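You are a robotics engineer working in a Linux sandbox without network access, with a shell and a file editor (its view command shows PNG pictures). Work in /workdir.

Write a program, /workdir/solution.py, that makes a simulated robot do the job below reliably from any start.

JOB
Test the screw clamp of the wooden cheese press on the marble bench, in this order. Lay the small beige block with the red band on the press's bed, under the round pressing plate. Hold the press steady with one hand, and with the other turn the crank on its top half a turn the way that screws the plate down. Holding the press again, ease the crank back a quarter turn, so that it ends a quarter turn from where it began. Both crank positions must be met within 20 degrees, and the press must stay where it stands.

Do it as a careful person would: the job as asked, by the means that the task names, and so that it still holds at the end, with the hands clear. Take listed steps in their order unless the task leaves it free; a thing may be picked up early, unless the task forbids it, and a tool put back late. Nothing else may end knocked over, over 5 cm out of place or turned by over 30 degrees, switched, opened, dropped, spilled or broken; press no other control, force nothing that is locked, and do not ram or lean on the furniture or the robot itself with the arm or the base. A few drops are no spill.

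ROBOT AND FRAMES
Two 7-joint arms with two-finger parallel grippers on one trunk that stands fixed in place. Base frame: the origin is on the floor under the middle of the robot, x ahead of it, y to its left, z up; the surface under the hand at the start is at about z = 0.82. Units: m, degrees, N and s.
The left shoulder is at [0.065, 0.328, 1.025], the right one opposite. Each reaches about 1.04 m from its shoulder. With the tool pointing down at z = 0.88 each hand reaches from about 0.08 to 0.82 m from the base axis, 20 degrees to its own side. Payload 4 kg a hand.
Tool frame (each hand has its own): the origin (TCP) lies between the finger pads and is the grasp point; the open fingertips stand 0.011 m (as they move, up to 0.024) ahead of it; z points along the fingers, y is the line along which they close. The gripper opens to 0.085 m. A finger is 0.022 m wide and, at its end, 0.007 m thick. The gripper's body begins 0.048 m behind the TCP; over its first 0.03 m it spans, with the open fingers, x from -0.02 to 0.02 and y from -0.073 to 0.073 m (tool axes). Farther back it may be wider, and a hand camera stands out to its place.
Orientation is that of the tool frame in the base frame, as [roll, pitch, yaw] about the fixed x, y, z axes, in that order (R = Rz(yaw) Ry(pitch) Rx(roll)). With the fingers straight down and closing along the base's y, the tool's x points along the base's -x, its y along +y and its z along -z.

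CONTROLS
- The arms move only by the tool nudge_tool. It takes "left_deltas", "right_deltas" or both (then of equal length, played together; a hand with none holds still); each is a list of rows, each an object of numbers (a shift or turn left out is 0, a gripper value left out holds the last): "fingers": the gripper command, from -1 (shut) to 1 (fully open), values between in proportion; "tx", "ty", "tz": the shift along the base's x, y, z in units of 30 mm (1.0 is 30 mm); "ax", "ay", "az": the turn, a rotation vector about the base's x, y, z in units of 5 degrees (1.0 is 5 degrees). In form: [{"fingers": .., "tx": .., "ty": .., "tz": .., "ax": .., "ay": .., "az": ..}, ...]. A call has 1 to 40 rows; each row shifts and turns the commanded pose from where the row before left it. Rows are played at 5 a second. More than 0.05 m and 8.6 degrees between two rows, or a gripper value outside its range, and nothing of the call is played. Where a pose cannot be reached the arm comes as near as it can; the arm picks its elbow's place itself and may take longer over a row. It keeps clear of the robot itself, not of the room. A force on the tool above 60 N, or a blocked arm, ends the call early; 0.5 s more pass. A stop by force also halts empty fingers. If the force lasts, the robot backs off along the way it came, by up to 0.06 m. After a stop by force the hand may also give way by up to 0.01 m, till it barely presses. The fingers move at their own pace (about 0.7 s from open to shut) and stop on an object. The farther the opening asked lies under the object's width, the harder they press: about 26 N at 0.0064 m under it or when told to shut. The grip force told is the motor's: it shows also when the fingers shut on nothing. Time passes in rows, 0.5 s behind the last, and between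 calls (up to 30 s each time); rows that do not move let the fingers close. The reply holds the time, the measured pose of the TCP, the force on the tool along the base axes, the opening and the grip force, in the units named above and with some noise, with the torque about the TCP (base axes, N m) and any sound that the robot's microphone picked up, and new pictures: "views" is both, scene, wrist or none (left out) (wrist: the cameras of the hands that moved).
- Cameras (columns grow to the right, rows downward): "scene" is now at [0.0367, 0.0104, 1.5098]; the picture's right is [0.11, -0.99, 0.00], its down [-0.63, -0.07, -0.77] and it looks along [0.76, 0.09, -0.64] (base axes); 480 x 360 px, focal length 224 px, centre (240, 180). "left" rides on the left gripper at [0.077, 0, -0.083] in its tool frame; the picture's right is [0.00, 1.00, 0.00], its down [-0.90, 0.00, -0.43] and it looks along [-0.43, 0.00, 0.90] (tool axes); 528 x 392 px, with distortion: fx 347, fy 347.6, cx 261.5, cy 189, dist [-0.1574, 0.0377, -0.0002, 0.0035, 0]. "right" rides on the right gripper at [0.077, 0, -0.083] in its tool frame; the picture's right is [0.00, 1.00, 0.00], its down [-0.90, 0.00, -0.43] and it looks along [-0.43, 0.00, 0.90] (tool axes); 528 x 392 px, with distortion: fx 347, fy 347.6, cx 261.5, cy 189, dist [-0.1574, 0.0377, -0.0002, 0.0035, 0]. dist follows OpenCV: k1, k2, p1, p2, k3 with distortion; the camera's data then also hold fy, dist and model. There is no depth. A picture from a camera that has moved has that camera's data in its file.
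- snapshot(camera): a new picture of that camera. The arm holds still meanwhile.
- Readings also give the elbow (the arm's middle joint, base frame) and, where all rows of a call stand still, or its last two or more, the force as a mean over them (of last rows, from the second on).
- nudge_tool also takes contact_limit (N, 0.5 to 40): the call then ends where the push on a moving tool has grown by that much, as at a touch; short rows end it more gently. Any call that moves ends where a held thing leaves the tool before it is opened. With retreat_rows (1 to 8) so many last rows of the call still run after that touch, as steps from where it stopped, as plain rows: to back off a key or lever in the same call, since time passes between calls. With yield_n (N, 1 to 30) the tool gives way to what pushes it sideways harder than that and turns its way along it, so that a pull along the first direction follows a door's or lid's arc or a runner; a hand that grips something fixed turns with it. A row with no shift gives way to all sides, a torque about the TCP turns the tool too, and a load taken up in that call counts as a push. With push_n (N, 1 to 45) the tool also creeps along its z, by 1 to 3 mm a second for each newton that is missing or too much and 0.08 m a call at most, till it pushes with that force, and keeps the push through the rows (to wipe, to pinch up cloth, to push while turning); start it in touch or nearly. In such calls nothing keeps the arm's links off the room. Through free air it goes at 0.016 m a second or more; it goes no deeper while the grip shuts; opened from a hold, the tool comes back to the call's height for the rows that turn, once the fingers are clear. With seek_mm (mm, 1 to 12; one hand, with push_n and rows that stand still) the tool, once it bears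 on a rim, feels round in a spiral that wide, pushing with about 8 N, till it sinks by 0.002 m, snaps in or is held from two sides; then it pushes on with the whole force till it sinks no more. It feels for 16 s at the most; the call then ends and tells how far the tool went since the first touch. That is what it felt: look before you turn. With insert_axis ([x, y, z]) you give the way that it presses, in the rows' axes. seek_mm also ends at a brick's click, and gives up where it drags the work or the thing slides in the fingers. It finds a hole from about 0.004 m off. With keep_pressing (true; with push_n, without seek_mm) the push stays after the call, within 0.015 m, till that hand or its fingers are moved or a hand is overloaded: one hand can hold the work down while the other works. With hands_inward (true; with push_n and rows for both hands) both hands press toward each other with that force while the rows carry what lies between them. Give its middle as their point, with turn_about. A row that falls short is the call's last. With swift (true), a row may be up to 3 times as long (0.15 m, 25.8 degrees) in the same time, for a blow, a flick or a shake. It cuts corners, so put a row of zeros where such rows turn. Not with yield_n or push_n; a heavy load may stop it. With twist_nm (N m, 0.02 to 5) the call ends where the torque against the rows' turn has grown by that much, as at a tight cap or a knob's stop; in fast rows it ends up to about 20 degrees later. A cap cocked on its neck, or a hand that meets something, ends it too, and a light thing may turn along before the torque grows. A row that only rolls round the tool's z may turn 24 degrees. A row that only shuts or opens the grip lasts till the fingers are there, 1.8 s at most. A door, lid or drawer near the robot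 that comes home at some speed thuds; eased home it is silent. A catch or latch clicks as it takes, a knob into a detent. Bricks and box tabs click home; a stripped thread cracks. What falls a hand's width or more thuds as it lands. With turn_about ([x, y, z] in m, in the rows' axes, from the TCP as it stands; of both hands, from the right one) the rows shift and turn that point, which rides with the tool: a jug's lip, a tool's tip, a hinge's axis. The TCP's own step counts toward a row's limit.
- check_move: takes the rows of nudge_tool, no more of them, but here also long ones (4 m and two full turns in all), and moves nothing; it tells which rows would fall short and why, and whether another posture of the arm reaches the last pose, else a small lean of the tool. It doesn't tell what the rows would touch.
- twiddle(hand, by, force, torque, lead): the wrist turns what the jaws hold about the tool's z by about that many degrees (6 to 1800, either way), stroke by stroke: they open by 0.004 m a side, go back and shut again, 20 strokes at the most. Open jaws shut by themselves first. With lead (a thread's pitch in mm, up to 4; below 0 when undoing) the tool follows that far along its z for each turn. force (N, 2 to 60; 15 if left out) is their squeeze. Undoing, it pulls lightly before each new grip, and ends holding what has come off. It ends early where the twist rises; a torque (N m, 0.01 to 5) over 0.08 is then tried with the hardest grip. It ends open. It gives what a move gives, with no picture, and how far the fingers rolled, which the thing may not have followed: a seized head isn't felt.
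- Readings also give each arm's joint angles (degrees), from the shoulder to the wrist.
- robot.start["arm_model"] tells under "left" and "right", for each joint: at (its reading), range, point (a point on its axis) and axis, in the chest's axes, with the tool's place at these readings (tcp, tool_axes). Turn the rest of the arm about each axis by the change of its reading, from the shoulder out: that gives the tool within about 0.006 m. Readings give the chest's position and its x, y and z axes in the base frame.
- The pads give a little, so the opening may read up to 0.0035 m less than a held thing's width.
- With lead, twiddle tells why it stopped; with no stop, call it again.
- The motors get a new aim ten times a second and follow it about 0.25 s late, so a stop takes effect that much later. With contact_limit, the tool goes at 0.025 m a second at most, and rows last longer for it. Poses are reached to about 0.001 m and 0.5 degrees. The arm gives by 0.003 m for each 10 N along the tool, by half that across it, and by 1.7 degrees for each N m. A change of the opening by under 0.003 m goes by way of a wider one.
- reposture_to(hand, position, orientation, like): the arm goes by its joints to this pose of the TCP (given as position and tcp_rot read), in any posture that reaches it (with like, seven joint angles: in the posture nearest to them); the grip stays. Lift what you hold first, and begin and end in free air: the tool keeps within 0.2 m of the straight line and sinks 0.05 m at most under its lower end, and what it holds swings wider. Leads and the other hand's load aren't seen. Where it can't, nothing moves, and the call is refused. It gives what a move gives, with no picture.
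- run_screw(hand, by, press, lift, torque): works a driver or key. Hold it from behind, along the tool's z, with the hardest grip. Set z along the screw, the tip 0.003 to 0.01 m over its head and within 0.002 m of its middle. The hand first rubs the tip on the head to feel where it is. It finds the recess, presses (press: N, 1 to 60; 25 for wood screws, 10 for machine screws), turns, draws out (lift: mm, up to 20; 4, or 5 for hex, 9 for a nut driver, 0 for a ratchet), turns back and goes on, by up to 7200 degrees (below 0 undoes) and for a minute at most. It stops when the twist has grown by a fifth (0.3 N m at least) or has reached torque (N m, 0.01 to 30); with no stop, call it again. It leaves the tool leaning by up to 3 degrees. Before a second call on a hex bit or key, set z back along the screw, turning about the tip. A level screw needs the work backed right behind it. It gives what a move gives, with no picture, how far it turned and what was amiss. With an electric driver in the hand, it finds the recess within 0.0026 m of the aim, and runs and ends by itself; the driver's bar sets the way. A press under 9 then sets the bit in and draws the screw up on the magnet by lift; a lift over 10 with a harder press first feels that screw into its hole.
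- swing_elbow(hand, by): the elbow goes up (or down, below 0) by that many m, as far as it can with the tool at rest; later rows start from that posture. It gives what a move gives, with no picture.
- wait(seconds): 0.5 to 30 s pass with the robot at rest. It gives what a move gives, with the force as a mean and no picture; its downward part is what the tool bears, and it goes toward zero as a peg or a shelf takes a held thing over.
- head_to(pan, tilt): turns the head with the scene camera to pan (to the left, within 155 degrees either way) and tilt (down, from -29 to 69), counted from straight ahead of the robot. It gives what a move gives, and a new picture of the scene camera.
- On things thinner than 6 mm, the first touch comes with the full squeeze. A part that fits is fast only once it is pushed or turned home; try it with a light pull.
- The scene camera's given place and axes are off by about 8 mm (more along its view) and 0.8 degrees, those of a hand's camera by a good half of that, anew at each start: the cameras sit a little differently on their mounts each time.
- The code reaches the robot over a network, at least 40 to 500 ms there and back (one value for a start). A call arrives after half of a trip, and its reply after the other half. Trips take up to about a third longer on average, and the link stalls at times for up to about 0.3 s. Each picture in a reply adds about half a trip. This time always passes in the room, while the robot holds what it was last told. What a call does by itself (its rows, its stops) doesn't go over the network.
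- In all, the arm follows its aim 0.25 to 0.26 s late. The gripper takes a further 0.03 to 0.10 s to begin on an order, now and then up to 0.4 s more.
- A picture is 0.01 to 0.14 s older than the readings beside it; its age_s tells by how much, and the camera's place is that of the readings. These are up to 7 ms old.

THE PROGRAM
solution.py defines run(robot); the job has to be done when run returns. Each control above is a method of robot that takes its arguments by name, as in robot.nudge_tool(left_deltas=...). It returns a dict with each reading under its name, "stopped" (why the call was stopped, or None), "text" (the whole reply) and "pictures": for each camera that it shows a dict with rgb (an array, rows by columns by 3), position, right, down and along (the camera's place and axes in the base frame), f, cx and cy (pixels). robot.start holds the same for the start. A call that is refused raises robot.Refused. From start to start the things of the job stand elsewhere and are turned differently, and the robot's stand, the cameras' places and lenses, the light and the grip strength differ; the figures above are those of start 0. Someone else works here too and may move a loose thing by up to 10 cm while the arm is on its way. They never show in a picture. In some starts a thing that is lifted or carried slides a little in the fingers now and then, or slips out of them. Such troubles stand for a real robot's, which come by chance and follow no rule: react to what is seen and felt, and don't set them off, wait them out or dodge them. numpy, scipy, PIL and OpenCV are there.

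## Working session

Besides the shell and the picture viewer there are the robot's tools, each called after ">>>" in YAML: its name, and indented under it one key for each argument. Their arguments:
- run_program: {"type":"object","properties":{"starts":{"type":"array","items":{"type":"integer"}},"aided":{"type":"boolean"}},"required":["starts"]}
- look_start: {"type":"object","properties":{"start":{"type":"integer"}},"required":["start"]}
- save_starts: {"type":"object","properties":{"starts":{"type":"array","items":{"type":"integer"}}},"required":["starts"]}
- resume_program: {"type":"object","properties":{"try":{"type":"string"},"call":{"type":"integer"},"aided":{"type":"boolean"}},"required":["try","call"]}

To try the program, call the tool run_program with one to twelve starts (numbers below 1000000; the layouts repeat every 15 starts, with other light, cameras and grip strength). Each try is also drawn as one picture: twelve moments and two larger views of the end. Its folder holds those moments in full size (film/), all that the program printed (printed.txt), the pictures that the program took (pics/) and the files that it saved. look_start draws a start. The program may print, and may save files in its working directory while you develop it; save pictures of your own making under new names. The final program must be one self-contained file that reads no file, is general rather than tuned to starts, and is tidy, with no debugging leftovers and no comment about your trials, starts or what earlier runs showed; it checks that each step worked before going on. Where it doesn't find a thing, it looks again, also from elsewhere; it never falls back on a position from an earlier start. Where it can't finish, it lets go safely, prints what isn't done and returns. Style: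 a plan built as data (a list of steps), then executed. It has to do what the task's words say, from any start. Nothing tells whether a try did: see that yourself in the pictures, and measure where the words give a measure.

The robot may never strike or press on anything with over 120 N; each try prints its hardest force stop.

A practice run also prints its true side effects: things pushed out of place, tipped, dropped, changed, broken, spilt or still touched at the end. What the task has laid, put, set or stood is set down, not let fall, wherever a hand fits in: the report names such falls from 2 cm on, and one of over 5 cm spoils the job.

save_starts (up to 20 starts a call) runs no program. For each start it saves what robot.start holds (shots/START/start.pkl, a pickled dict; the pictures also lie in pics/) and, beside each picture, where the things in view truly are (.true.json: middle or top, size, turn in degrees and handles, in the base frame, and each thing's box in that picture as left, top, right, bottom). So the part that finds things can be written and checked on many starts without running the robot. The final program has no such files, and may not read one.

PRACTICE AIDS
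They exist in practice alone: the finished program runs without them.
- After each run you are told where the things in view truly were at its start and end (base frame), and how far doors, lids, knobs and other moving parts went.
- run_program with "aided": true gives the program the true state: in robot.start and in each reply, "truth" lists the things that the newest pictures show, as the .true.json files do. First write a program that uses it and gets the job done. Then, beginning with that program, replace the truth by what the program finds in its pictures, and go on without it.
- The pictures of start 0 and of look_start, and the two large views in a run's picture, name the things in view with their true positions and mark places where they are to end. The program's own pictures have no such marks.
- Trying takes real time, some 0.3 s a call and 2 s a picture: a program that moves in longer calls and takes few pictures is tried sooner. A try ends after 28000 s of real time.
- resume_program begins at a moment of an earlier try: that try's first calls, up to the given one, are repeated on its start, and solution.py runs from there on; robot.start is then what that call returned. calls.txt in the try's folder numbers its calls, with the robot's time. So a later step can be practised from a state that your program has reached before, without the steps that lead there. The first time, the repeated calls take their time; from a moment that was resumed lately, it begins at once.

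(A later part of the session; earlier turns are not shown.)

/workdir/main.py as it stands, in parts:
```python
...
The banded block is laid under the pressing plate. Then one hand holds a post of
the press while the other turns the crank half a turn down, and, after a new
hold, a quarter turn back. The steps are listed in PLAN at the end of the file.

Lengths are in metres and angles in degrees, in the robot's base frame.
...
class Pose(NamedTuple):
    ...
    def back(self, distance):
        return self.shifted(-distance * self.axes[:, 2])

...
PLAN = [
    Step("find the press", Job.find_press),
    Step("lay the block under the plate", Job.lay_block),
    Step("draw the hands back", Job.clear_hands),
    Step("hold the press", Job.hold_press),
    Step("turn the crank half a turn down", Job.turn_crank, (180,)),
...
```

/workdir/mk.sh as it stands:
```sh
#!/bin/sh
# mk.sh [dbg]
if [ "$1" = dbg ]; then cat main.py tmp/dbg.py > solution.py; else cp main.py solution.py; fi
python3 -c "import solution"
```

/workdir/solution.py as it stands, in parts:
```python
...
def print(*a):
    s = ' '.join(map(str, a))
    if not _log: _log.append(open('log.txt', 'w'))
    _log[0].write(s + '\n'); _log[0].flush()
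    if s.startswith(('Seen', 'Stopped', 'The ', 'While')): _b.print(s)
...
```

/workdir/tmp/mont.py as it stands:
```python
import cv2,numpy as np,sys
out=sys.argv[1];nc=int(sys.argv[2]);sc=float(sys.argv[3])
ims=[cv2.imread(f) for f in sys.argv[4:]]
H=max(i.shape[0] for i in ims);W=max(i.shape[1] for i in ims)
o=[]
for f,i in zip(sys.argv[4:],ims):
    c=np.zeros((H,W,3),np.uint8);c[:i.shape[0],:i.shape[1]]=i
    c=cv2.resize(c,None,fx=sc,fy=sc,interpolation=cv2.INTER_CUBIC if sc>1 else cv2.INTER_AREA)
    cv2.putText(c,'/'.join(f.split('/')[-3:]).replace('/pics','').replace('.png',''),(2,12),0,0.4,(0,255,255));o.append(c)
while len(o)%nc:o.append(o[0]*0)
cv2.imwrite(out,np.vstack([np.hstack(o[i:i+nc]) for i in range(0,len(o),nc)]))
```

```bash
cd /workdir && ls runs/019_start26/film; python3 tmp/mont.py tmp/m.png 3 1 runs/019_start26/film/0[034]_*.png; python3 -m pyflakes main.py 2>&1 | head; awk 'length>120{print FILENAME": "FNR": "length}' main.py; sed -n '/# Holding the press and turning/,$p' main.py
```

```text
00_0s.png
01_21s.png
02_40s.png
03_57s.png
04_69s.png
05_84s.png
06_96s.png
07_110s.png
08_113s.png
09_129s.png
10_146s.png
11_170s.png
python3.13: No module named pyflakes
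    # Holding the press and turning its crank

    def post_pose(self, hand, slant):
        return Pose.aimed(self.press.post(hand.side), self.press.heading - slant * hand.side, 15).back(0.003)

    def hold_post(self, hand):
        """Grips the post on the hand's own side."""
        for _ in range(TRIES):
            slant = next((s for s in (30, 15, 45) if self.enter(
                hand, [self.post_pose(hand, s).back(0.17), self.post_pose(hand, s)])), None)
            if slant is not None and self.measure_press(hand.look(), self.press, 0)[0]:
                hand.set_fingers(0.065)
                if hand.move(self.post_pose(hand, slant), guard=3) and hand.close_on(POST_DIAMETER):
                    hand.holding = "press"
                    return
                self.let_go(hand)
            self.survey_press(hand)
        raise Unfinished("the press could not be held")

    def hold_press(self):
        self.hold_post(self.holder)

    def knob_pose(self, angle, azimuth):
        offset = self.press._replace(crank=angle).knob_offset()
        return Pose.aimed(self.press.place(offset + KNOB_GRIP_HEIGHT * UP), self.press.heading + azimuth, 5)

    def crank_strokes(self, target, slant):
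        """The poses of each stroke to the target.

        The hand turns along with the knob, which would otherwise roll on the pads and lever the press.
        """
        ends = np.linspace(self.press.crank, target, 2 + int(abs(target - self.press.crank) / LONGEST_STROKE))
        return [[self.knob_pose(angle, (first + last) / 2 - angle - slant * self.cranker.side)
                 for angle in np.linspace(first, last, 9)] for first, last in zip(ends, ends[1:])]

    def face_crank(self, turned):
        """Brings the hand before the knob, ready to turn it, and measures the crank. Gives the hand's slant."""
        hand = self.cranker
        for _ in range(TRIES):
            for slant in (25, 15, 35, 5):
                way = sum(self.crank_strokes((self.press_at_first or self.press).crank + turned, slant), [])
                if self.enter(hand, [way[0].back(0.17), *way, way[-1].back(0.17)]):
                    before = self.press
                    if (all(self.measure_press(hand.look(), before))
                            and abs(self.press.crank - before.crank) < 25):
                        return slant
                    break
            self.survey_press(hand)
        raise Unfinished("the crank could not be seen or reached")

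    def make_stroke(self, stroke):
        """Takes a new grip on the knob and leads it along, if the press is held. True if it got to the end."""
        hand = self.cranker
        hand.set_fingers(0.06, 0.06)
        if not (self.holder.keeps(POST_DIAMETER) and hand.move(stroke[0], guard=3)
                and hand.close_on(KNOB_DIAMETER)):
            return False
        hand.holding = "crank"
        arrived = hand.move(*stroke[1:], guard=20)
        reached = -90 - bearing((0, 0), self.press.local(hand.pose.point))
        self.press = self.press._replace(crank=self.press.crank + wrapped(reached - self.press.crank))
        return arrived and hand.keeps(KNOB_DIAMETER)

    def turn_crank(self, turned):
        """Turns the crank until it stands that far, clockwise, from where it began."""
        for tries_left in range(TRIES, -1, -1):
            slant = self.face_crank(turned)
            self.press_at_first = self.press_at_first or self.press
            stands = self.press.crank - self.press_at_first.crank
            report = f"the crank stands {stands:.0f} degrees from where it began"
            if abs(stands - turned) < CRANK_TOLERANCE:
                print(f"Seen: {report}.")
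                return
            if not tries_left:
                raise Unfinished(report)
            for stroke in self.crank_strokes(self.press_at_first.crank + turned, slant):
                if not self.make_stroke(stroke):
                    break
            self.let_go(self.cranker)
            if not self.holder.keeps(POST_DIAMETER):
                self.let_go(self.holder)
                self.hold_press()

    def let_go(self, hand):
        """Gives up what the hand holds, a block by setting it down, and backs away."""
        if hand.holding == "block":
            self.set_down(hand, hand.pose.point[2] - BENCH_Z)
        hand.set_fingers(0.065, 0.065)
        hand.holding = None
        if not hand.move(hand.pose.back(0.05), guard=8):
            raise Unfinished(f"the {hand.name} hand is caught")
        hand.move(hand.pose.back(0.1))

    def release_press(self):
        self.let_go(self.holder)

    def check_plate_sank(self):
        """The holding hand, just drawn back, looks at the plate from its side."""
        hand = self.holder
        for _ in range(TRIES):
            seen, _ = self.measure_press(hand.look(), self.press, 0)
            sunk = self.press.plate_drop - self.press_at_first.plate_drop
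            if seen and sunk > 0.002:
                print(f"Seen: the plate has sunk by {1000 * sunk:.0f} mm.")
                return
            hand.move(hand.pose.back(0.02))
        raise Unfinished("the plate was not seen to sink")

    def creep(self, hand):
        """How far the post on that hand's side has moved from where it stood."""
        return self.press.post(hand.side) - self.press_at_first.post(hand.side)

    def keep_press_in_place(self):
        """If the press has crept on the bench, each hand draws a post back to where it stood."""
        for tries_left in range(TRIES, -1, -1):
            creep = max(np.linalg.norm(self.creep(hand)) for hand in self.hands)
            report = f"the press stands up to {1000 * creep:.0f} mm from where it stood"
            if creep < PRESS_TOLERANCE:
                print(f"Seen: {report}.")
                return
            if not tries_left:
                raise Unfinished(report)
            for hand in (self.holder, self.cranker):
                self.hold_post(hand)
                hand.move(hand.pose.shifted(-self.creep(hand)), stride=0.003, guard=30)
            for hand in (self.holder, self.cranker):
                self.let_go(hand)
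            if not self.measure_press(self.cranker.look(), self.press, 0)[0]:
                self.survey_press(self.cranker)

    def clear_hands(self):
        for hand in (self.holder, self.cranker):
            self.rest(hand)

    def give_up(self):
        """Lets go of everything, the press last."""
        for hand in sorted(self.hands, key=lambda hand: hand.holding == "press"):
            if hand.holding:
                try:
                    self.let_go(hand)
                except (Unfinished, self.link.robot.Refused) as trouble:
                    print(f"While letting go: {trouble}.")


class Step(NamedTuple):
    name: str
    action: callable
    arguments: tuple = ()


PLAN = [
    Step("find the press", Job.find_press),
    Step("lay the block under the plate", Job.lay_block),
    Step("draw the hands back", Job.clear_hands),
    Step("hold the press", Job.hold_press),
    Step("turn the crank half a turn down", Job.turn_crank, (180,)),
    Step("let go of the press", Job.release_press),
    Step("see that the plate sank", Job.check_plate_sank),
    Step("hold the press again", Job.hold_press),
    Step("ease the crank back a quarter turn", Job.turn_crank, (90,)),
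    Step("let go of the press again", Job.release_press),
    Step("see that the press stands in its place", Job.keep_press_in_place),
    Step("take the hands clear", Job.clear_hands),
]


def run(robot):
    job = Job(robot)
    for index, step in enumerate(PLAN):
        try:
            step.action(job, *step.arguments)
        except (Unfinished, robot.Refused) as trouble:
            job.give_up()
            print(f"Stopped: {trouble}. Not done: {'; '.join(step.name for step in PLAN[index:])}.")
            return
        print(f"Done: {step.name}.")
```

View /workdir/tmp/m.png

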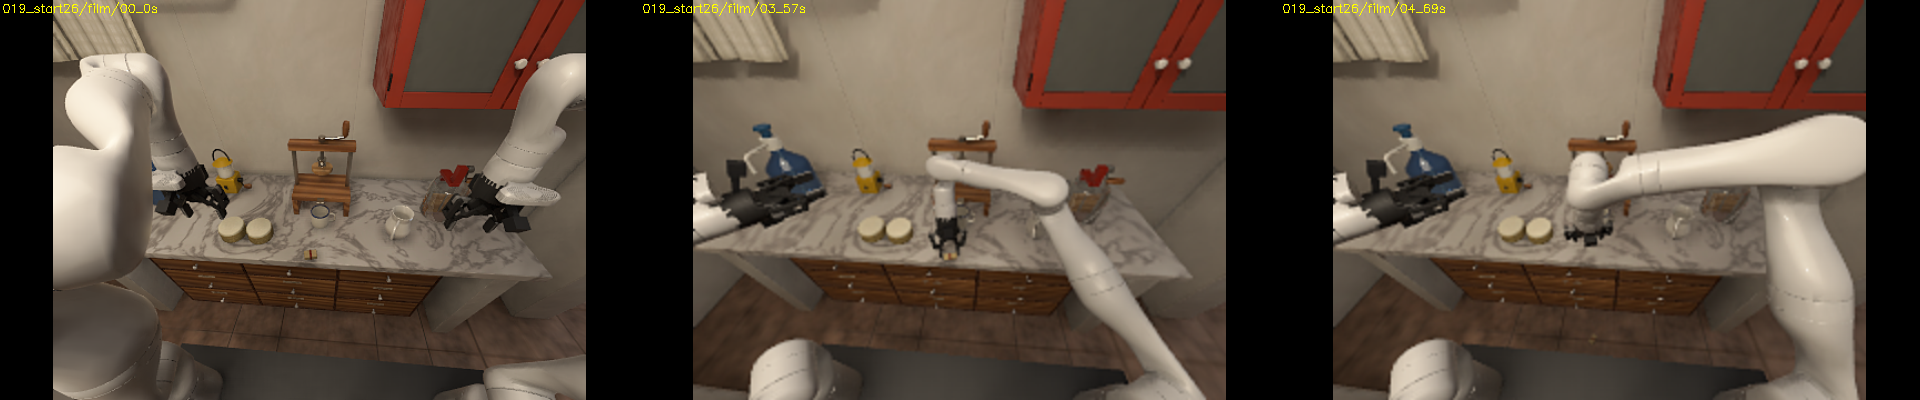

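```bash
cd /workdir && python3 - <<'E'
s=open('main.py').read()
a='''the press while the other turns the crank half a turn down, and, after a new
hold, a quarter turn back. The steps are listed in PLAN at the end of the file.
'''
b='''the press while the other turns the crank, in short strokes, half a turn down
and, after a new hold, a quarter turn back. The steps are listed in PLAN at the
end of the file.
'''
assert a in s
s=s.replace(a,b)
open('main.py','w').write(s)
import ast,re
t=ast.parse(s)
names=[n.name for n in ast.walk(t) if isinstance(n,(ast.FunctionDef,ast.ClassDef))]+re.findall(r'\b[A-Z][A-Z_]{2,}\b',s)
print('unused:',sorted({n for n in names if len(re.findall(r'\b'+n+r'\b',s))<2}))
print(re.findall(r'open\(|truth|pickle|debug',s), max(map(len,s.split('\n'))))
E
./mk.sh && cmp main.py solution.py
```

```text
unused: ['MORPH_OPEN']
[] 115
```

>>> run_program:
  starts: [100,101,102,103,104,105,106,107]

```text
start 100: the program ran to its end; ended at 349 s after 111 calls; force stops 0; side effects: none; picture: runs/020_start100/film.png
truly, at the start (base frame, m): guava paste block middle [0.443, 0.178, 0.83], turned -27.0 degrees; cheese press bed top [0.72, 0.15, 0.935], turned -90.0 degrees; cheese press middle [0.702, 0.15, 0.985], turned -90.0 degrees; cheese press screw middle [0.72, 0.092, 1.185], turned to 0.0 degrees (shut 0.0, open 360.0); hooped curd middle [0.5, 0.4, 0.848], turned 90.0 degrees; cream jug middle [0.529, -0.168, 0.883], turned 150.0 degrees; butter churn crank middle [0.68, -0.465, 1.03], turned to -0.0 degrees (shut 0.0, open 360.0); hooped curd middle [0.5, 0.52, 0.848], turned 90.0 degrees; butter churn middle [0.687, -0.4, 0.95], turned -90.0 degrees; churn dasher middle [0.68, -0.4, 0.889], turned to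 -0.0 degrees (shut 0.0, open 360.0); cheese press spindle middle [0.72, 0.15, 1.086], slid to 0.0 (shut 0.0, open 0.048); whey cup middle [0.585, 0.134, 0.858], turned -90.0 degrees; sprung follower of the cheese press middle [0.72, 0.15, 1.028], slid to -0.0 (shut 0.0, open 0.02)
truly, at the end (base frame, m): guava paste block middle [0.72, 0.149, 0.945], turned -70.0 degrees; cheese press bed top [0.719, 0.15, 0.935], turned -90.0 degrees; cheese press middle [0.701, 0.15, 0.985], turned -90.0 degrees; cheese press screw middle [0.661, 0.152, 1.185], turned to 91.8 degrees (shut 0.0, open 360.0); butter churn crank middle [0.68, -0.465, 1.03], turned to -0.0 degrees (shut 0.0, open 360.0); hooped curd middle [0.5, 0.4, 0.848], turned 90.0 degrees; hooped curd middle [0.5, 0.52, 0.848], turned 90.0 degrees; butter churn middle [0.687, -0.4, 0.95], turned -90.0 degrees; cream jug middle [0.529, -0.168, 0.883], turned 150.0 degrees; cheese press spindle middle [0.719, 0.15, 1.083], slid to 0.0031 (shut 0.0, open 0.048); churn dasher middle [0.68, -0.4, 0.889], turned to -0.0 degrees (shut 0.0, open 360.0)
truly, parts that move: cheese press screw turns from 0 (shut) to 360 (open) degrees: 0 at the start, 0 to 179.1 on the way, 91.8 at the end; butter churn crank turns from 0 (shut) to 360 (open) degrees: -0 at the start, -0 to -0 on the way, -0 at the end; churn dasher turns from 0 (shut) to 360 (open) degrees: -0 at the start, -0 to -0 on the way, -0 at the end; cheese press spindle slides from 0 (shut) to 48 (open) mm: 0 at the start, 0 to 6 on the way, 3.1 at the end; sprung follower of the cheese press slides from 0 (shut) to 20 (open) mm: -0 at the start, -0 to -0 on the way, -0 at the end; dishcloth drawer slides from 0 (shut) to 331 (open) mm: 0 at the start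, 0 to 0 on the way, 0 at the end; lantern crank turns from 0 (shut) to 360 (open) degrees: -0 at the start, -0 to -0 on the way, -0 at the end; first meat safe door turns from 0 (shut) to 100 (open) degrees: 0 at the start, 0 to 0 on the way, 0 at the end
Done: find the press.
Seen: the block lies 2 mm from the middle of the bed.
Done: lay the block under the plate.
Done: draw the hands back.
Done: hold the press.
Seen: the crank stands 179 degrees from where it began.
Done: turn the crank half a turn down.
Done: let go of the press.
Seen: the plate has sunk by 6 mm.
Done: see that the plate sank.
Done: hold the press again.
Seen: the crank stands 91 degrees from where it began.
Done: ease the crank back a quarter turn.
Done: let go of the press again.
Seen: the press stands up to 2 mm from where it stood.
Done: see that the press stands in its place.
Done: take the hands clear.

start 101: the program ran to its end; ended at 278 s after 107 calls; force stops 0; side effects: none; picture: runs/020_start101/film.png
truly, at the start (base frame, m): guava paste block middle [0.459, 0.075, 0.83], turned -78.0 degrees; cheese press bed top [0.77, 0.05, 0.935], turned -90.0 degrees; cheese press middle [0.752, 0.05, 0.985], turned -90.0 degrees; cheese press screw middle [0.77, -0.008, 1.185], turned to 0.0 degrees (shut 0.0, open 360.0); hooped curd middle [0.55, 0.3, 0.848], turned 90.0 degrees; cream jug middle [0.579, -0.268, 0.883], turned 150.0 degrees; hooped curd middle [0.55, 0.42, 0.848], turned 90.0 degrees; butter churn crank middle [0.73, -0.565, 1.03], turned to -0.0 degrees (shut 0.0, open 360.0)
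truly, at the end (base frame, m): guava paste block middle [0.773, 0.053, 0.945], turned -70.0 degrees; cheese press bed top [0.77, 0.05, 0.935], turned -90.0 degrees; cheese press middle [0.752, 0.05, 0.985], turned -90.0 degrees; cheese press screw middle [0.712, 0.051, 1.185], turned to 90.4 degrees (shut 0.0, open 360.0); hooped curd middle [0.55, 0.42, 0.848], turned 90.0 degrees; hooped curd middle [0.55, 0.3, 0.848], turned 90.0 degrees; cream jug middle [0.579, -0.268, 0.883], turned 150.0 degrees; butter churn crank middle [0.73, -0.565, 1.03], turned to -0.0 degrees (shut 0.0, open 360.0)
truly, parts that move: cheese press screw turns from 0 (shut) to 360 (open) degrees: 0 at the start, 0 to 180.4 on the way, 90.4 at the end; butter churn crank turns from 0 (shut) to 360 (open) degrees: -0 at the start, -0 to -0 on the way, -0 at the end; sprung follower of the cheese press slides from 0 (shut) to 20 (open) mm: -0 at the start, -0 to -0 on the way, -0 at the end; cheese press spindle slides from 0 (shut) to 48 (open) mm: 0 at the start, 0 to 6 on the way, 3 at the end; dishcloth drawer slides from 0 (shut) to 331 (open) mm: 0 at the start, 0 to 0 on the way, 0 at the end; lantern crank turns from 0 (shut) to 360 (open) degrees: -0 at the start, -0 to -0 on the way, -0 at the end; churn dasher turns from 0 (shut) to 360 (open) degrees: -0 at the start, -0 to -0 on the way, -0 at the end; first meat safe door turns from 0 (shut) to 100 (open) degrees: 0 at the start, 0 to 0 on the way, 0 at the end
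Done: find the press.
Seen: the block lies 5 mm from the middle of the bed.
Done: lay the block under the plate.
Done: draw the hands back.
Done: hold the press.
Seen: the crank stands 180 degrees from where it began.
Done: turn the crank half a turn down.
Done: let go of the press.
Seen: the plate has sunk by 5 mm.
Done: see that the plate sank.
Done: hold the press again.
Seen: the crank stands 90 degrees from where it began.
Done: ease the crank back a quarter turn.
Done: let go of the press again.
Seen: the press stands up to 2 mm from where it stood.
Done: see that the press stands in its place.
Done: take the hands clear.

start 102: the program ran to its end; ended at 285 s after 107 calls; force stops 0; side effects: none; picture: runs/020_start102/film.png
truly, at the start (base frame, m): guava paste block middle [0.468, 0.089, 0.83], turned -174.0 degrees; cheese press bed top [0.72, 0.1, 0.935], turned -90.0 degrees; cheese press middle [0.702, 0.1, 0.985], turned -90.0 degrees; cheese press screw middle [0.72, 0.042, 1.185], turned to 0.0 degrees (shut 0.0, open 360.0); hooped curd middle [0.5, 0.35, 0.848], turned 90.0 degrees; cream jug middle [0.529, -0.218, 0.883], turned 150.0 degrees; hooped curd middle [0.5, 0.47, 0.848], turned 90.0 degrees; butter churn crank middle [0.68, -0.515, 1.03], turned to -0.0 degrees (shut 0.0, open 360.0); butter churn middle [0.687, -0.45, 0.95], turned -90.0 degrees; churn dasher middle [0.68, -0.45, 0.889], turned to -0.0 degrees (shut 0.0, open 360.0); cheese press spindle middle [0.72, 0.1, 1.086], slid to 0.0 (shut 0.0, open 0.048); whey cup middle [0.585, 0.084, 0.858], turned -90.0 degrees; sprung follower of the cheese press middle [0.72, 0.1, 1.028], slid to -0.0 (shut 0.0, open 0.02)
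truly, at the end (base frame, m): guava paste block middle [0.722, 0.1, 0.945], turned -160.0 degrees; cheese press bed top [0.72, 0.1, 0.935], turned -90.0 degrees; cheese press middle [0.702, 0.1, 0.985], turned -90.0 degrees; cheese press screw middle [0.661, 0.101, 1.185], turned to 91.6 degrees (shut 0.0, open 360.0); butter churn crank middle [0.68, -0.515, 1.03], turned to -0.0 degrees (shut 0.0, open 360.0); hooped curd middle [0.5, 0.35, 0.848], turned 90.0 degrees; hooped curd middle [0.5, 0.47, 0.848], turned 90.0 degrees; cream jug middle [0.529, -0.218, 0.883], turned 150.0 degrees; butter churn middle [0.687, -0.45, 0.95], turned -90.0 degrees; first meat safe door middle [0.659, -0.275, 1.549], turned to 0.0 degrees (shut 0.0, open 100.0)
truly, parts that move: cheese press screw turns from 0 (shut) to 360 (open) degrees: 0 at the start, 0 to 180.5 on the way, 91.6 at the end; butter churn crank turns from 0 (shut) to 360 (open) degrees: -0 at the start, -0 to -0 on the way, -0 at the end; churn dasher turns from 0 (shut) to 360 (open) degrees: -0 at the start, -0 to -0 on the way, -0 at the end; cheese press spindle slides from 0 (shut) to 48 (open) mm: 0 at the start, 0 to 6 on the way, 3.1 at the end; sprung follower of the cheese press slides from 0 (shut) to 20 (open) mm: -0 at the start, -0 to -0 on the way, -0 at the end; first meat safe door turns from 0 (shut) to 100 (open) degrees: 0 at the start, 0 to 0 on the way, 0 at the end; dishcloth drawer slides from 0 (shut) to 331 (open) mm: 0 at the start, 0 to 0 on the way, 0 at the end; lantern crank turns from 0 (shut) to 360 (open) degrees: -0 at the start, -0 to -0 on the way, -0 at the end
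Done: find the press.
Seen: the block lies 1 mm from the middle of the bed.
Done: lay the block under the plate.
Done: draw the hands back.
Done: hold the press.
Seen: the crank stands 180 degrees from where it began.
Done: turn the crank half a turn down.
Done: let go of the press.
Seen: the plate has sunk by 5 mm.
Done: see that the plate sank.
Done: hold the press again.
Seen: the crank stands 91 degrees from where it began.
Done: ease the crank back a quarter turn.
Done: let go of the press again.
Seen: the press stands up to 2 mm from where it stood.
Done: see that the press stands in its place.
Done: take the hands clear.

start 103: the program ran to its end; ended at 321 s after 110 calls; force stops 0; side effects: none; picture: runs/020_start103/film.png
truly, at the start (base frame, m): guava paste block middle [0.386, 0.172, 0.83], turned 72.0 degrees; cheese press bed top [0.67, 0.1, 0.935], turned -90.0 degrees; cheese press middle [0.652, 0.1, 0.985], turned -90.0 degrees; cheese press screw middle [0.67, 0.042, 1.185], turned to 0.0 degrees (shut 0.0, open 360.0); hooped curd middle [0.45, 0.35, 0.848], turned 90.0 degrees; cream jug middle [0.479, -0.218, 0.883], turned 150.0 degrees; hooped curd middle [0.45, 0.47, 0.848], turned 90.0 degrees; butter churn crank middle [0.63, -0.515, 1.03], turned to -0.0 degrees (shut 0.0, open 360.0); butter churn middle [0.637, -0.45, 0.95], turned -90.0 degrees; churn dasher middle [0.63, -0.45, 0.889], turned to -0.0 degrees (shut 0.0, open 360.0); cheese press spindle middle [0.67, 0.1, 1.086], slid to 0.0 (shut 0.0, open 0.048); sprung follower of the cheese press middle [0.67, 0.1, 1.028], slid to -0.0 (shut 0.0, open 0.02); whey cup middle [0.535, 0.084, 0.858], turned -90.0 degrees
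truly, at the end (base frame, m): guava paste block middle [0.67, 0.101, 0.945], turned 19.0 degrees; cheese press bed top [0.67, 0.1, 0.935], turned -90.0 degrees; cheese press middle [0.652, 0.1, 0.985], turned -90.0 degrees; cheese press screw middle [0.611, 0.1, 1.185], turned to 89.9 degrees (shut 0.0, open 360.0); butter churn crank middle [0.63, -0.515, 1.03], turned to -0.0 degrees (shut 0.0, open 360.0); hooped curd middle [0.45, 0.35, 0.848], turned 90.0 degrees; hooped curd middle [0.45, 0.47, 0.848], turned 90.0 degrees; cream jug middle [0.479, -0.218, 0.883], turned 150.0 degrees; butter churn middle [0.637, -0.45, 0.95], turned -90.0 degrees; first meat safe door middle [0.609, -0.275, 1.549], turned to 0.0 degrees (shut 0.0, open 100.0); churn dasher middle [0.63, -0.45, 0.889], turned to -0.0 degrees (shut 0.0, open 360.0); cheese press spindle middle [0.67, 0.1, 1.083], slid to 0.003 (shut 0.0, open 0.048); sprung follower of the cheese press middle [0.67, 0.1, 1.025], slid to -0.0 (shut 0.0, open 0.02)
truly, parts that move: cheese press screw turns from 0 (shut) to 360 (open) degrees: 0 at the start, 0 to 178.8 on the way, 89.9 at the end; butter churn crank turns from 0 (shut) to 360 (open) degrees: -0 at the start, -0 to -0 on the way, -0 at the end; churn dasher turns from 0 (shut) to 360 (open) degrees: -0 at the start, -0 to -0 on the way, -0 at the end; cheese press spindle slides from 0 (shut) to 48 (open) mm: 0 at the start, 0 to 6 on the way, 3 at the end; sprung follower of the cheese press slides from 0 (shut) to 20 (open) mm: -0 at the start, -0 to -0 on the way, -0 at the end; first meat safe door turns from 0 (shut) to 100 (open) degrees: 0 at the start, 0 to 0 on the way, 0 at the end; dishcloth drawer slides from 0 (shut) to 331 (open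) mm: 0 at the start, 0 to 0 on the way, 0 at the end; lantern crank turns from 0 (shut) to 360 (open) degrees: -0 at the start, -0 to -0 on the way, -0 at the end
Done: find the press.
Seen: the block lies 1 mm from the middle of the bed.
Done: lay the block under the plate.
Done: draw the hands back.
Done: hold the press.
Seen: the crank stands 179 degrees from where it began.
Done: turn the crank half a turn down.
Done: let go of the press.
Seen: the plate has sunk by 7 mm.
Done: see that the plate sank.
Done: hold the press again.
Seen: the crank stands 90 degrees from where it began.
Done: ease the crank back a quarter turn.
Done: let go of the press again.
Seen: the press stands up to 1 mm from where it stood.
Done: see that the press stands in its place.
Done: take the hands clear.

start 104: the program ran to its end; ended at 338 s after 123 calls; force stops 0; side effects: none; picture: runs/020_start104/film.png
truly, at the start (base frame, m): guava paste block middle [0.445, 0.011, 0.83], turned -71.0 degrees; cheese press bed top [0.67, 0.1, 0.935], turned -90.0 degrees; cheese press middle [0.652, 0.1, 0.985], turned -90.0 degrees; cheese press screw middle [0.67, 0.042, 1.185], turned to 0.0 degrees (shut 0.0, open 360.0); hooped curd middle [0.45, 0.35, 0.848], turned 90.0 degrees; cream jug middle [0.479, -0.218, 0.883], turned 150.0 degrees; hooped curd middle [0.45, 0.47, 0.848], turned 90.0 degrees; butter churn crank middle [0.63, -0.515, 1.03], turned to -0.0 degrees (shut 0.0, open 360.0); butter churn middle [0.637, -0.45, 0.95], turned -90.0 degrees; churn dasher middle [0.63, -0.45, 0.889], turned to -0.0 degrees (shut 0.0, open 360.0); cheese press spindle middle [0.67, 0.1, 1.086], slid to 0.0 (shut 0.0, open 0.048); sprung follower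 of the cheese press middle [0.67, 0.1, 1.028], slid to -0.0 (shut 0.0, open 0.02); whey cup middle [0.535, 0.084, 0.858], turned -90.0 degrees
truly, at the end (base frame, m): guava paste block middle [0.669, 0.103, 0.945], turned -71.0 degrees; cheese press bed top [0.669, 0.101, 0.935], turned -90.0 degrees; cheese press middle [0.652, 0.101, 0.985], turned -90.0 degrees; cheese press screw middle [0.611, 0.102, 1.185], turned to 90.7 degrees (shut 0.0, open 360.0); butter churn crank middle [0.63, -0.515, 1.03], turned to -0.0 degrees (shut 0.0, open 360.0); hooped curd middle [0.45, 0.35, 0.848], turned 90.0 degrees; hooped curd middle [0.45, 0.47, 0.848], turned 90.0 degrees; cream jug middle [0.479, -0.218, 0.883], turned 150.0 degrees; butter churn middle [0.637, -0.45, 0.95], turned -90.0 degrees; first meat safe door middle [0.609, -0.275, 1.549], turned to 0.0 degrees (shut 0.0, open 100.0); churn dasher middle [0.63, -0.45, 0.889], turned to -0.0 degrees (shut 0.0, open 360.0); cheese press spindle middle [0.669, 0.101, 1.083], slid to 0.003 (shut 0.0, open 0.048); sprung follower of the cheese press middle [0.669, 0.101, 1.025], slid to -0.0 (shut 0.0, open 0.02)
truly, parts that move: cheese press screw turns from 0 (shut) to 360 (open) degrees: 0 at the start, 0 to 179.4 on the way, 90.7 at the end; butter churn crank turns from 0 (shut) to 360 (open) degrees: -0 at the start, -0 to -0 on the way, -0 at the end; churn dasher turns from 0 (shut) to 360 (open) degrees: -0 at the start, -0 to -0 on the way, -0 at the end; cheese press spindle slides from 0 (shut) to 48 (open) mm: 0 at the start, 0 to 6 on the way, 3 at the end; sprung follower of the cheese press slides from 0 (shut) to 20 (open) mm: -0 at the start, -0 to -0 on the way, -0 at the end; first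 meat safe door turns from 0 (shut) to 100 (open) degrees: 0 at the start, 0 to 0 on the way, 0 at the end; dishcloth drawer slides from 0 (shut) to 331 (open) mm: 0 at the start, 0 to 0 on the way, 0 at the end; lantern crank turns from 0 (shut) to 360 (open) degrees: -0 at the start, -0 to -0 on the way, -0 at the end
Done: find the press.
Seen: the block lies 1 mm from the middle of the bed.
Done: lay the block under the plate.
Done: draw the hands back.
Done: hold the press.
Seen: the crank stands 179 degrees from where it began.
Done: turn the crank half a turn down.
Done: let go of the press.
Seen: the plate has sunk by 6 mm.
Done: see that the plate sank.
Done: hold the press again.
Seen: the crank stands 91 degrees from where it began.
Done: ease the crank back a quarter turn.
Done: let go of the press again.
Seen: the press stands up to 3 mm from where it stood.
Done: see that the press stands in its place.
Done: take the hands clear.

start 105: the program ran to its end; ended at 328 s after 130 calls; force stops 0; side effects: none; picture: runs/020_start105/film.png
truly, at the start (base frame, m): guava paste block middle [0.44, 0.095, 0.83], turned -31.0 degrees; cheese press bed top [0.67, 0.15, 0.935], turned -90.0 degrees; cheese press middle [0.652, 0.15, 0.985], turned -90.0 degrees; cheese press screw middle [0.67, 0.092, 1.185], turned to 0.0 degrees (shut 0.0, open 360.0); hooped curd middle [0.45, 0.4, 0.848], turned 90.0 degrees; butter churn crank middle [0.63, -0.465, 1.03], turned to -0.0 degrees (shut 0.0, open 360.0); cream jug middle [0.479, -0.168, 0.883], turned 150.0 degrees; butter churn middle [0.637, -0.4, 0.95], turned -90.0 degrees; hooped curd middle [0.45, 0.52, 0.848], turned 90.0 degrees; cheese press spindle middle [0.67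, 0.15, 1.086], slid to 0.0 (shut 0.0, open 0.048); churn dasher middle [0.63, -0.4, 0.889], turned to -0.0 degrees (shut 0.0, open 360.0); sprung follower of the cheese press middle [0.67, 0.15, 1.028], slid to -0.0 (shut 0.0, open 0.02); whey cup middle [0.535, 0.134, 0.858], turned -90.0 degrees
truly, at the end (base frame, m): guava paste block middle [0.669, 0.153, 0.945], turned -70.0 degrees; cheese press bed top [0.669, 0.151, 0.935], turned -91.0 degrees; cheese press middle [0.651, 0.151, 0.985], turned -91.0 degrees; cheese press screw middle [0.61, 0.152, 1.185], turned to 90.4 degrees (shut 0.0, open 360.0); butter churn crank middle [0.63, -0.465, 1.03], turned to -0.0 degrees (shut 0.0, open 360.0); hooped curd middle [0.45, 0.4, 0.848], turned 90.0 degrees; cheese press spindle middle [0.669, 0.151, 1.083], slid to 0.003 (shut 0.0, open 0.048); butter churn middle [0.637, -0.4, 0.95], turned -90.0 degrees; hooped curd middle [0.45, 0.52, 0.848], turned 90.0 degrees; churn dasher middle [0.63, -0.4, 0.889], turned to -0.0 degrees (shut 0.0, open 360.0); cream jug middle [0.479, -0.168, 0.883], turned 150.0 degrees; sprung follower of the cheese press middle [0.669, 0.151, 1.025], slid to -0.0 (shut 0.0, open 0.02); first meat safe door middle [0.609, -0.225, 1.549], turned to 0.0 degrees (shut 0.0, open 100.0); second meat safe door middle [0.609, -0.575, 1.549], turned to 0.0 degrees (shut 0.0, open 100.0)
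truly, parts that move: cheese press screw turns from 0 (shut) to 360 (open) degrees: 0 at the start, 0 to 178.1 on the way, 90.4 at the end; butter churn crank turns from 0 (shut) to 360 (open) degrees: -0 at the start, -0 to -0 on the way, -0 at the end; cheese press spindle slides from 0 (shut) to 48 (open) mm: 0 at the start, 0 to 5.9 on the way, 3 at the end; churn dasher turns from 0 (shut) to 360 (open) degrees: -0 at the start, -0 to -0 on the way, -0 at the end; sprung follower of the cheese press slides from 0 (shut) to 20 (open) mm: -0 at the start, -0 to -0 on the way, -0 at the end; first meat safe door turns from 0 (shut) to 100 (open) degrees: 0 at the start, 0 to 0 on the way, 0 at the end; second meat safe door turns from 0 (shut) to 100 (open) degrees: 0 at the start, 0 to 0 on the way, 0 at the end; lantern crank turns from 0 (shut) to 360 (open) degrees: -0 at the start, -0 to -0 on the way, -0 at the end
Done: find the press.
Seen: the block lies 3 mm from the middle of the bed.
Done: lay the block under the plate.
Done: draw the hands back.
Done: hold the press.
Seen: the crank stands 178 degrees from where it began.
Done: turn the crank half a turn down.
Done: let go of the press.
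Seen: the plate has sunk by 6 mm.
Done: see that the plate sank.
Done: hold the press again.
Seen: the crank stands 90 degrees from where it began.
Done: ease the crank back a quarter turn.
Done: let go of the press again.
Seen: the press stands up to 1 mm from where it stood.
Done: see that the press stands in its place.
Done: take the hands clear.

start 106: the program ran to its end; ended at 325 s after 108 calls; force stops 0; side effects: none; picture: runs/020_start106/film.png
truly, at the start (base frame, m): guava paste block middle [0.439, 0.065, 0.83], turned 126.0 degrees; cheese press bed top [0.72, 0.05, 0.935], turned -90.0 degrees; cheese press middle [0.702, 0.05, 0.985], turned -90.0 degrees; cheese press screw middle [0.72, -0.008, 1.185], turned to 0.0 degrees (shut 0.0, open 360.0); cream jug middle [0.529, -0.268, 0.883], turned 150.0 degrees; hooped curd middle [0.5, 0.3, 0.848], turned 90.0 degrees; hooped curd middle [0.5, 0.42, 0.848], turned 90.0 degrees; butter churn middle [0.687, -0.5, 0.95], turned -90.0 degrees; churn dasher middle [0.68, -0.5, 0.889], turned to -0.0 degrees (shut 0.0, open 360.0)
truly, at the end (base frame, m): guava paste block middle [0.718, 0.05, 0.945], turned 112.0 degrees; cheese press bed top [0.717, 0.049, 0.935], turned -89.0 degrees; cheese press middle [0.7, 0.048, 0.985], turned -89.0 degrees; cheese press screw middle [0.659, 0.05, 1.185], turned to 92.2 degrees (shut 0.0, open 360.0); hooped curd middle [0.5, 0.42, 0.848], turned 90.0 degrees; cream jug middle [0.529, -0.268, 0.883], turned 150.0 degrees; hooped curd middle [0.5, 0.3, 0.848], turned 90.0 degrees; butter churn crank middle [0.68, -0.565, 1.03], turned to -0.0 degrees (shut 0.0, open 360.0); first meat safe door middle [0.659, -0.325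, 1.549], turned to 0.0 degrees (shut 0.0, open 100.0); butter churn middle [0.687, -0.5, 0.95], turned -90.0 degrees
truly, parts that move: cheese press screw turns from 0 (shut) to 360 (open) degrees: 0 at the start, -0.1 to 180.2 on the way, 92.2 at the end; churn dasher turns from 0 (shut) to 360 (open) degrees: -0 at the start, -0 to -0 on the way, -0 at the end; butter churn crank turns from 0 (shut) to 360 (open) degrees: -0 at the start, -0 to -0 on the way, -0 at the end; first meat safe door turns from 0 (shut) to 100 (open) degrees: 0 at the start, 0 to 0 on the way, 0 at the end; sprung follower of the cheese press slides from 0 (shut) to 20 (open) mm: -0 at the start, -0 to -0 on the way, -0 at the end; cheese press spindle slides from 0 (shut) to 48 (open) mm: 0 at the start, 0 to 6 on the way, 3.1 at the end; dishcloth drawer slides from 0 (shut) to 331 (open) mm: 0 at the start, 0 to 0 on the way, 0 at the end; lantern crank turns from 0 (shut) to 360 (open) degrees: -0 at the start, -0 to -0 on the way, -0 at the end
Done: find the press.
Seen: the block lies 1 mm from the middle of the bed.
Done: lay the block under the plate.
Done: draw the hands back.
Done: hold the press.
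Seen: the crank stands 180 degrees from where it began.
Done: turn the crank half a turn down.
Done: let go of the press.
Seen: the plate has sunk by 6 mm.
Done: see that the plate sank.
Done: hold the press again.
Seen: the crank stands 92 degrees from where it began.
Done: ease the crank back a quarter turn.
Done: let go of the press again.
Seen: the press stands up to 6 mm from where it stood.
Done: see that the press stands in its place.
Done: take the hands clear.

start 107: the program ran to its end; ended at 294 s after 108 calls; force stops 0; side effects: none; picture: runs/020_start107/film.png
truly, at the start (base frame, m): guava paste block middle [0.479, 0.004, 0.83], turned 81.0 degrees; cheese press bed top [0.72, 0.1, 0.935], turned -90.0 degrees; cheese press middle [0.702, 0.1, 0.985], turned -90.0 degrees; cheese press screw middle [0.72, 0.042, 1.185], turned to 0.0 degrees (shut 0.0, open 360.0); hooped curd middle [0.5, 0.35, 0.848], turned 90.0 degrees; cream jug middle [0.529, -0.218, 0.883], turned 150.0 degrees; hooped curd middle [0.5, 0.47, 0.848], turned 90.0 degrees; butter churn crank middle [0.68, -0.515, 1.03], turned to -0.0 degrees (shut 0.0, open 360.0); butter churn middle [0.687, -0.45, 0.95], turned -90.0 degrees; churn dasher middle [0.68, -0.45, 0.889], turned to -0.0 degrees (shut 0.0, open 360.0); cheese press spindle middle [0.72, 0.1, 1.086], slid to 0.0 (shut 0.0, open 0.048); whey cup middle [0.585, 0.084, 0.858], turned -90.0 degrees; sprung follower of the cheese press middle [0.72, 0.1, 1.028], slid to -0.0 (shut 0.0, open 0.02)
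truly, at the end (base frame, m): guava paste block middle [0.722, 0.099, 0.945], turned 20.0 degrees; cheese press bed top [0.72, 0.1, 0.935], turned -90.0 degrees; cheese press middle [0.702, 0.1, 0.985], turned -90.0 degrees; cheese press screw middle [0.662, 0.1, 1.185], turned to 89.7 degrees (shut 0.0, open 360.0); butter churn crank middle [0.68, -0.515, 1.03], turned to -0.0 degrees (shut 0.0, open 360.0); hooped curd middle [0.5, 0.35, 0.848], turned 90.0 degrees; hooped curd middle [0.5, 0.47, 0.848], turned 90.0 degrees; cream jug middle [0.529, -0.218, 0.883], turned 150.0 degrees; butter churn middle [0.687, -0.45, 0.95], turned -90.0 degrees; first meat safe door middle [0.659, -0.275, 1.549], turned to 0.0 degrees (shut 0.0, open 100.0)
truly, parts that move: cheese press screw turns from 0 (shut) to 360 (open) degrees: 0 at the start, 0 to 179.6 on the way, 89.7 at the end; butter churn crank turns from 0 (shut) to 360 (open) degrees: -0 at the start, -0 to -0 on the way, -0 at the end; churn dasher turns from 0 (shut) to 360 (open) degrees: -0 at the start, -0 to -0 on the way, -0 at the end; cheese press spindle slides from 0 (shut) to 48 (open) mm: 0 at the start, 0 to 6 on the way, 3 at the end; sprung follower of the cheese press slides from 0 (shut) to 20 (open) mm: -0 at the start, -0 to -0 on the way, -0 at the end; first meat safe door turns from 0 (shut) to 100 (open) degrees: 0 at the start, 0 to 0 on the way, 0 at the end; mould drawer slides from 0 (shut) to 331 (open) mm: 0 at the start, 0 to 0 on the way, 0 at the end; dishcloth drawer slides from 0 (shut) to 331 (open) mm: 0 at the start, 0 to 0 on the way, 0 at the end
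Done: find the press.
Seen: the block lies 2 mm from the middle of the bed.
Done: lay the block under the plate.
Done: draw the hands back.
Done: hold the press.
Seen: the crank stands 180 degrees from where it began.
Done: turn the crank half a turn down.
Done: let go of the press.
Seen: the plate has sunk by 5 mm.
Done: see that the plate sank.
Done: hold the press again.
Seen: the crank stands 90 degrees from where it began.
Done: ease the crank back a quarter turn.
Done: let go of the press again.
Seen: the press stands up to 3 mm from where it stood.
Done: see that the press stands in its place.
Done: take the hands clear.
```

```bash
cd /workdir && cmp main.py solution.py && wc -l solution.py && python3 -c "import ast;ast.parse(open('solution.py').read());print('ok')"
```

```text
1186 solution.py
ok
```

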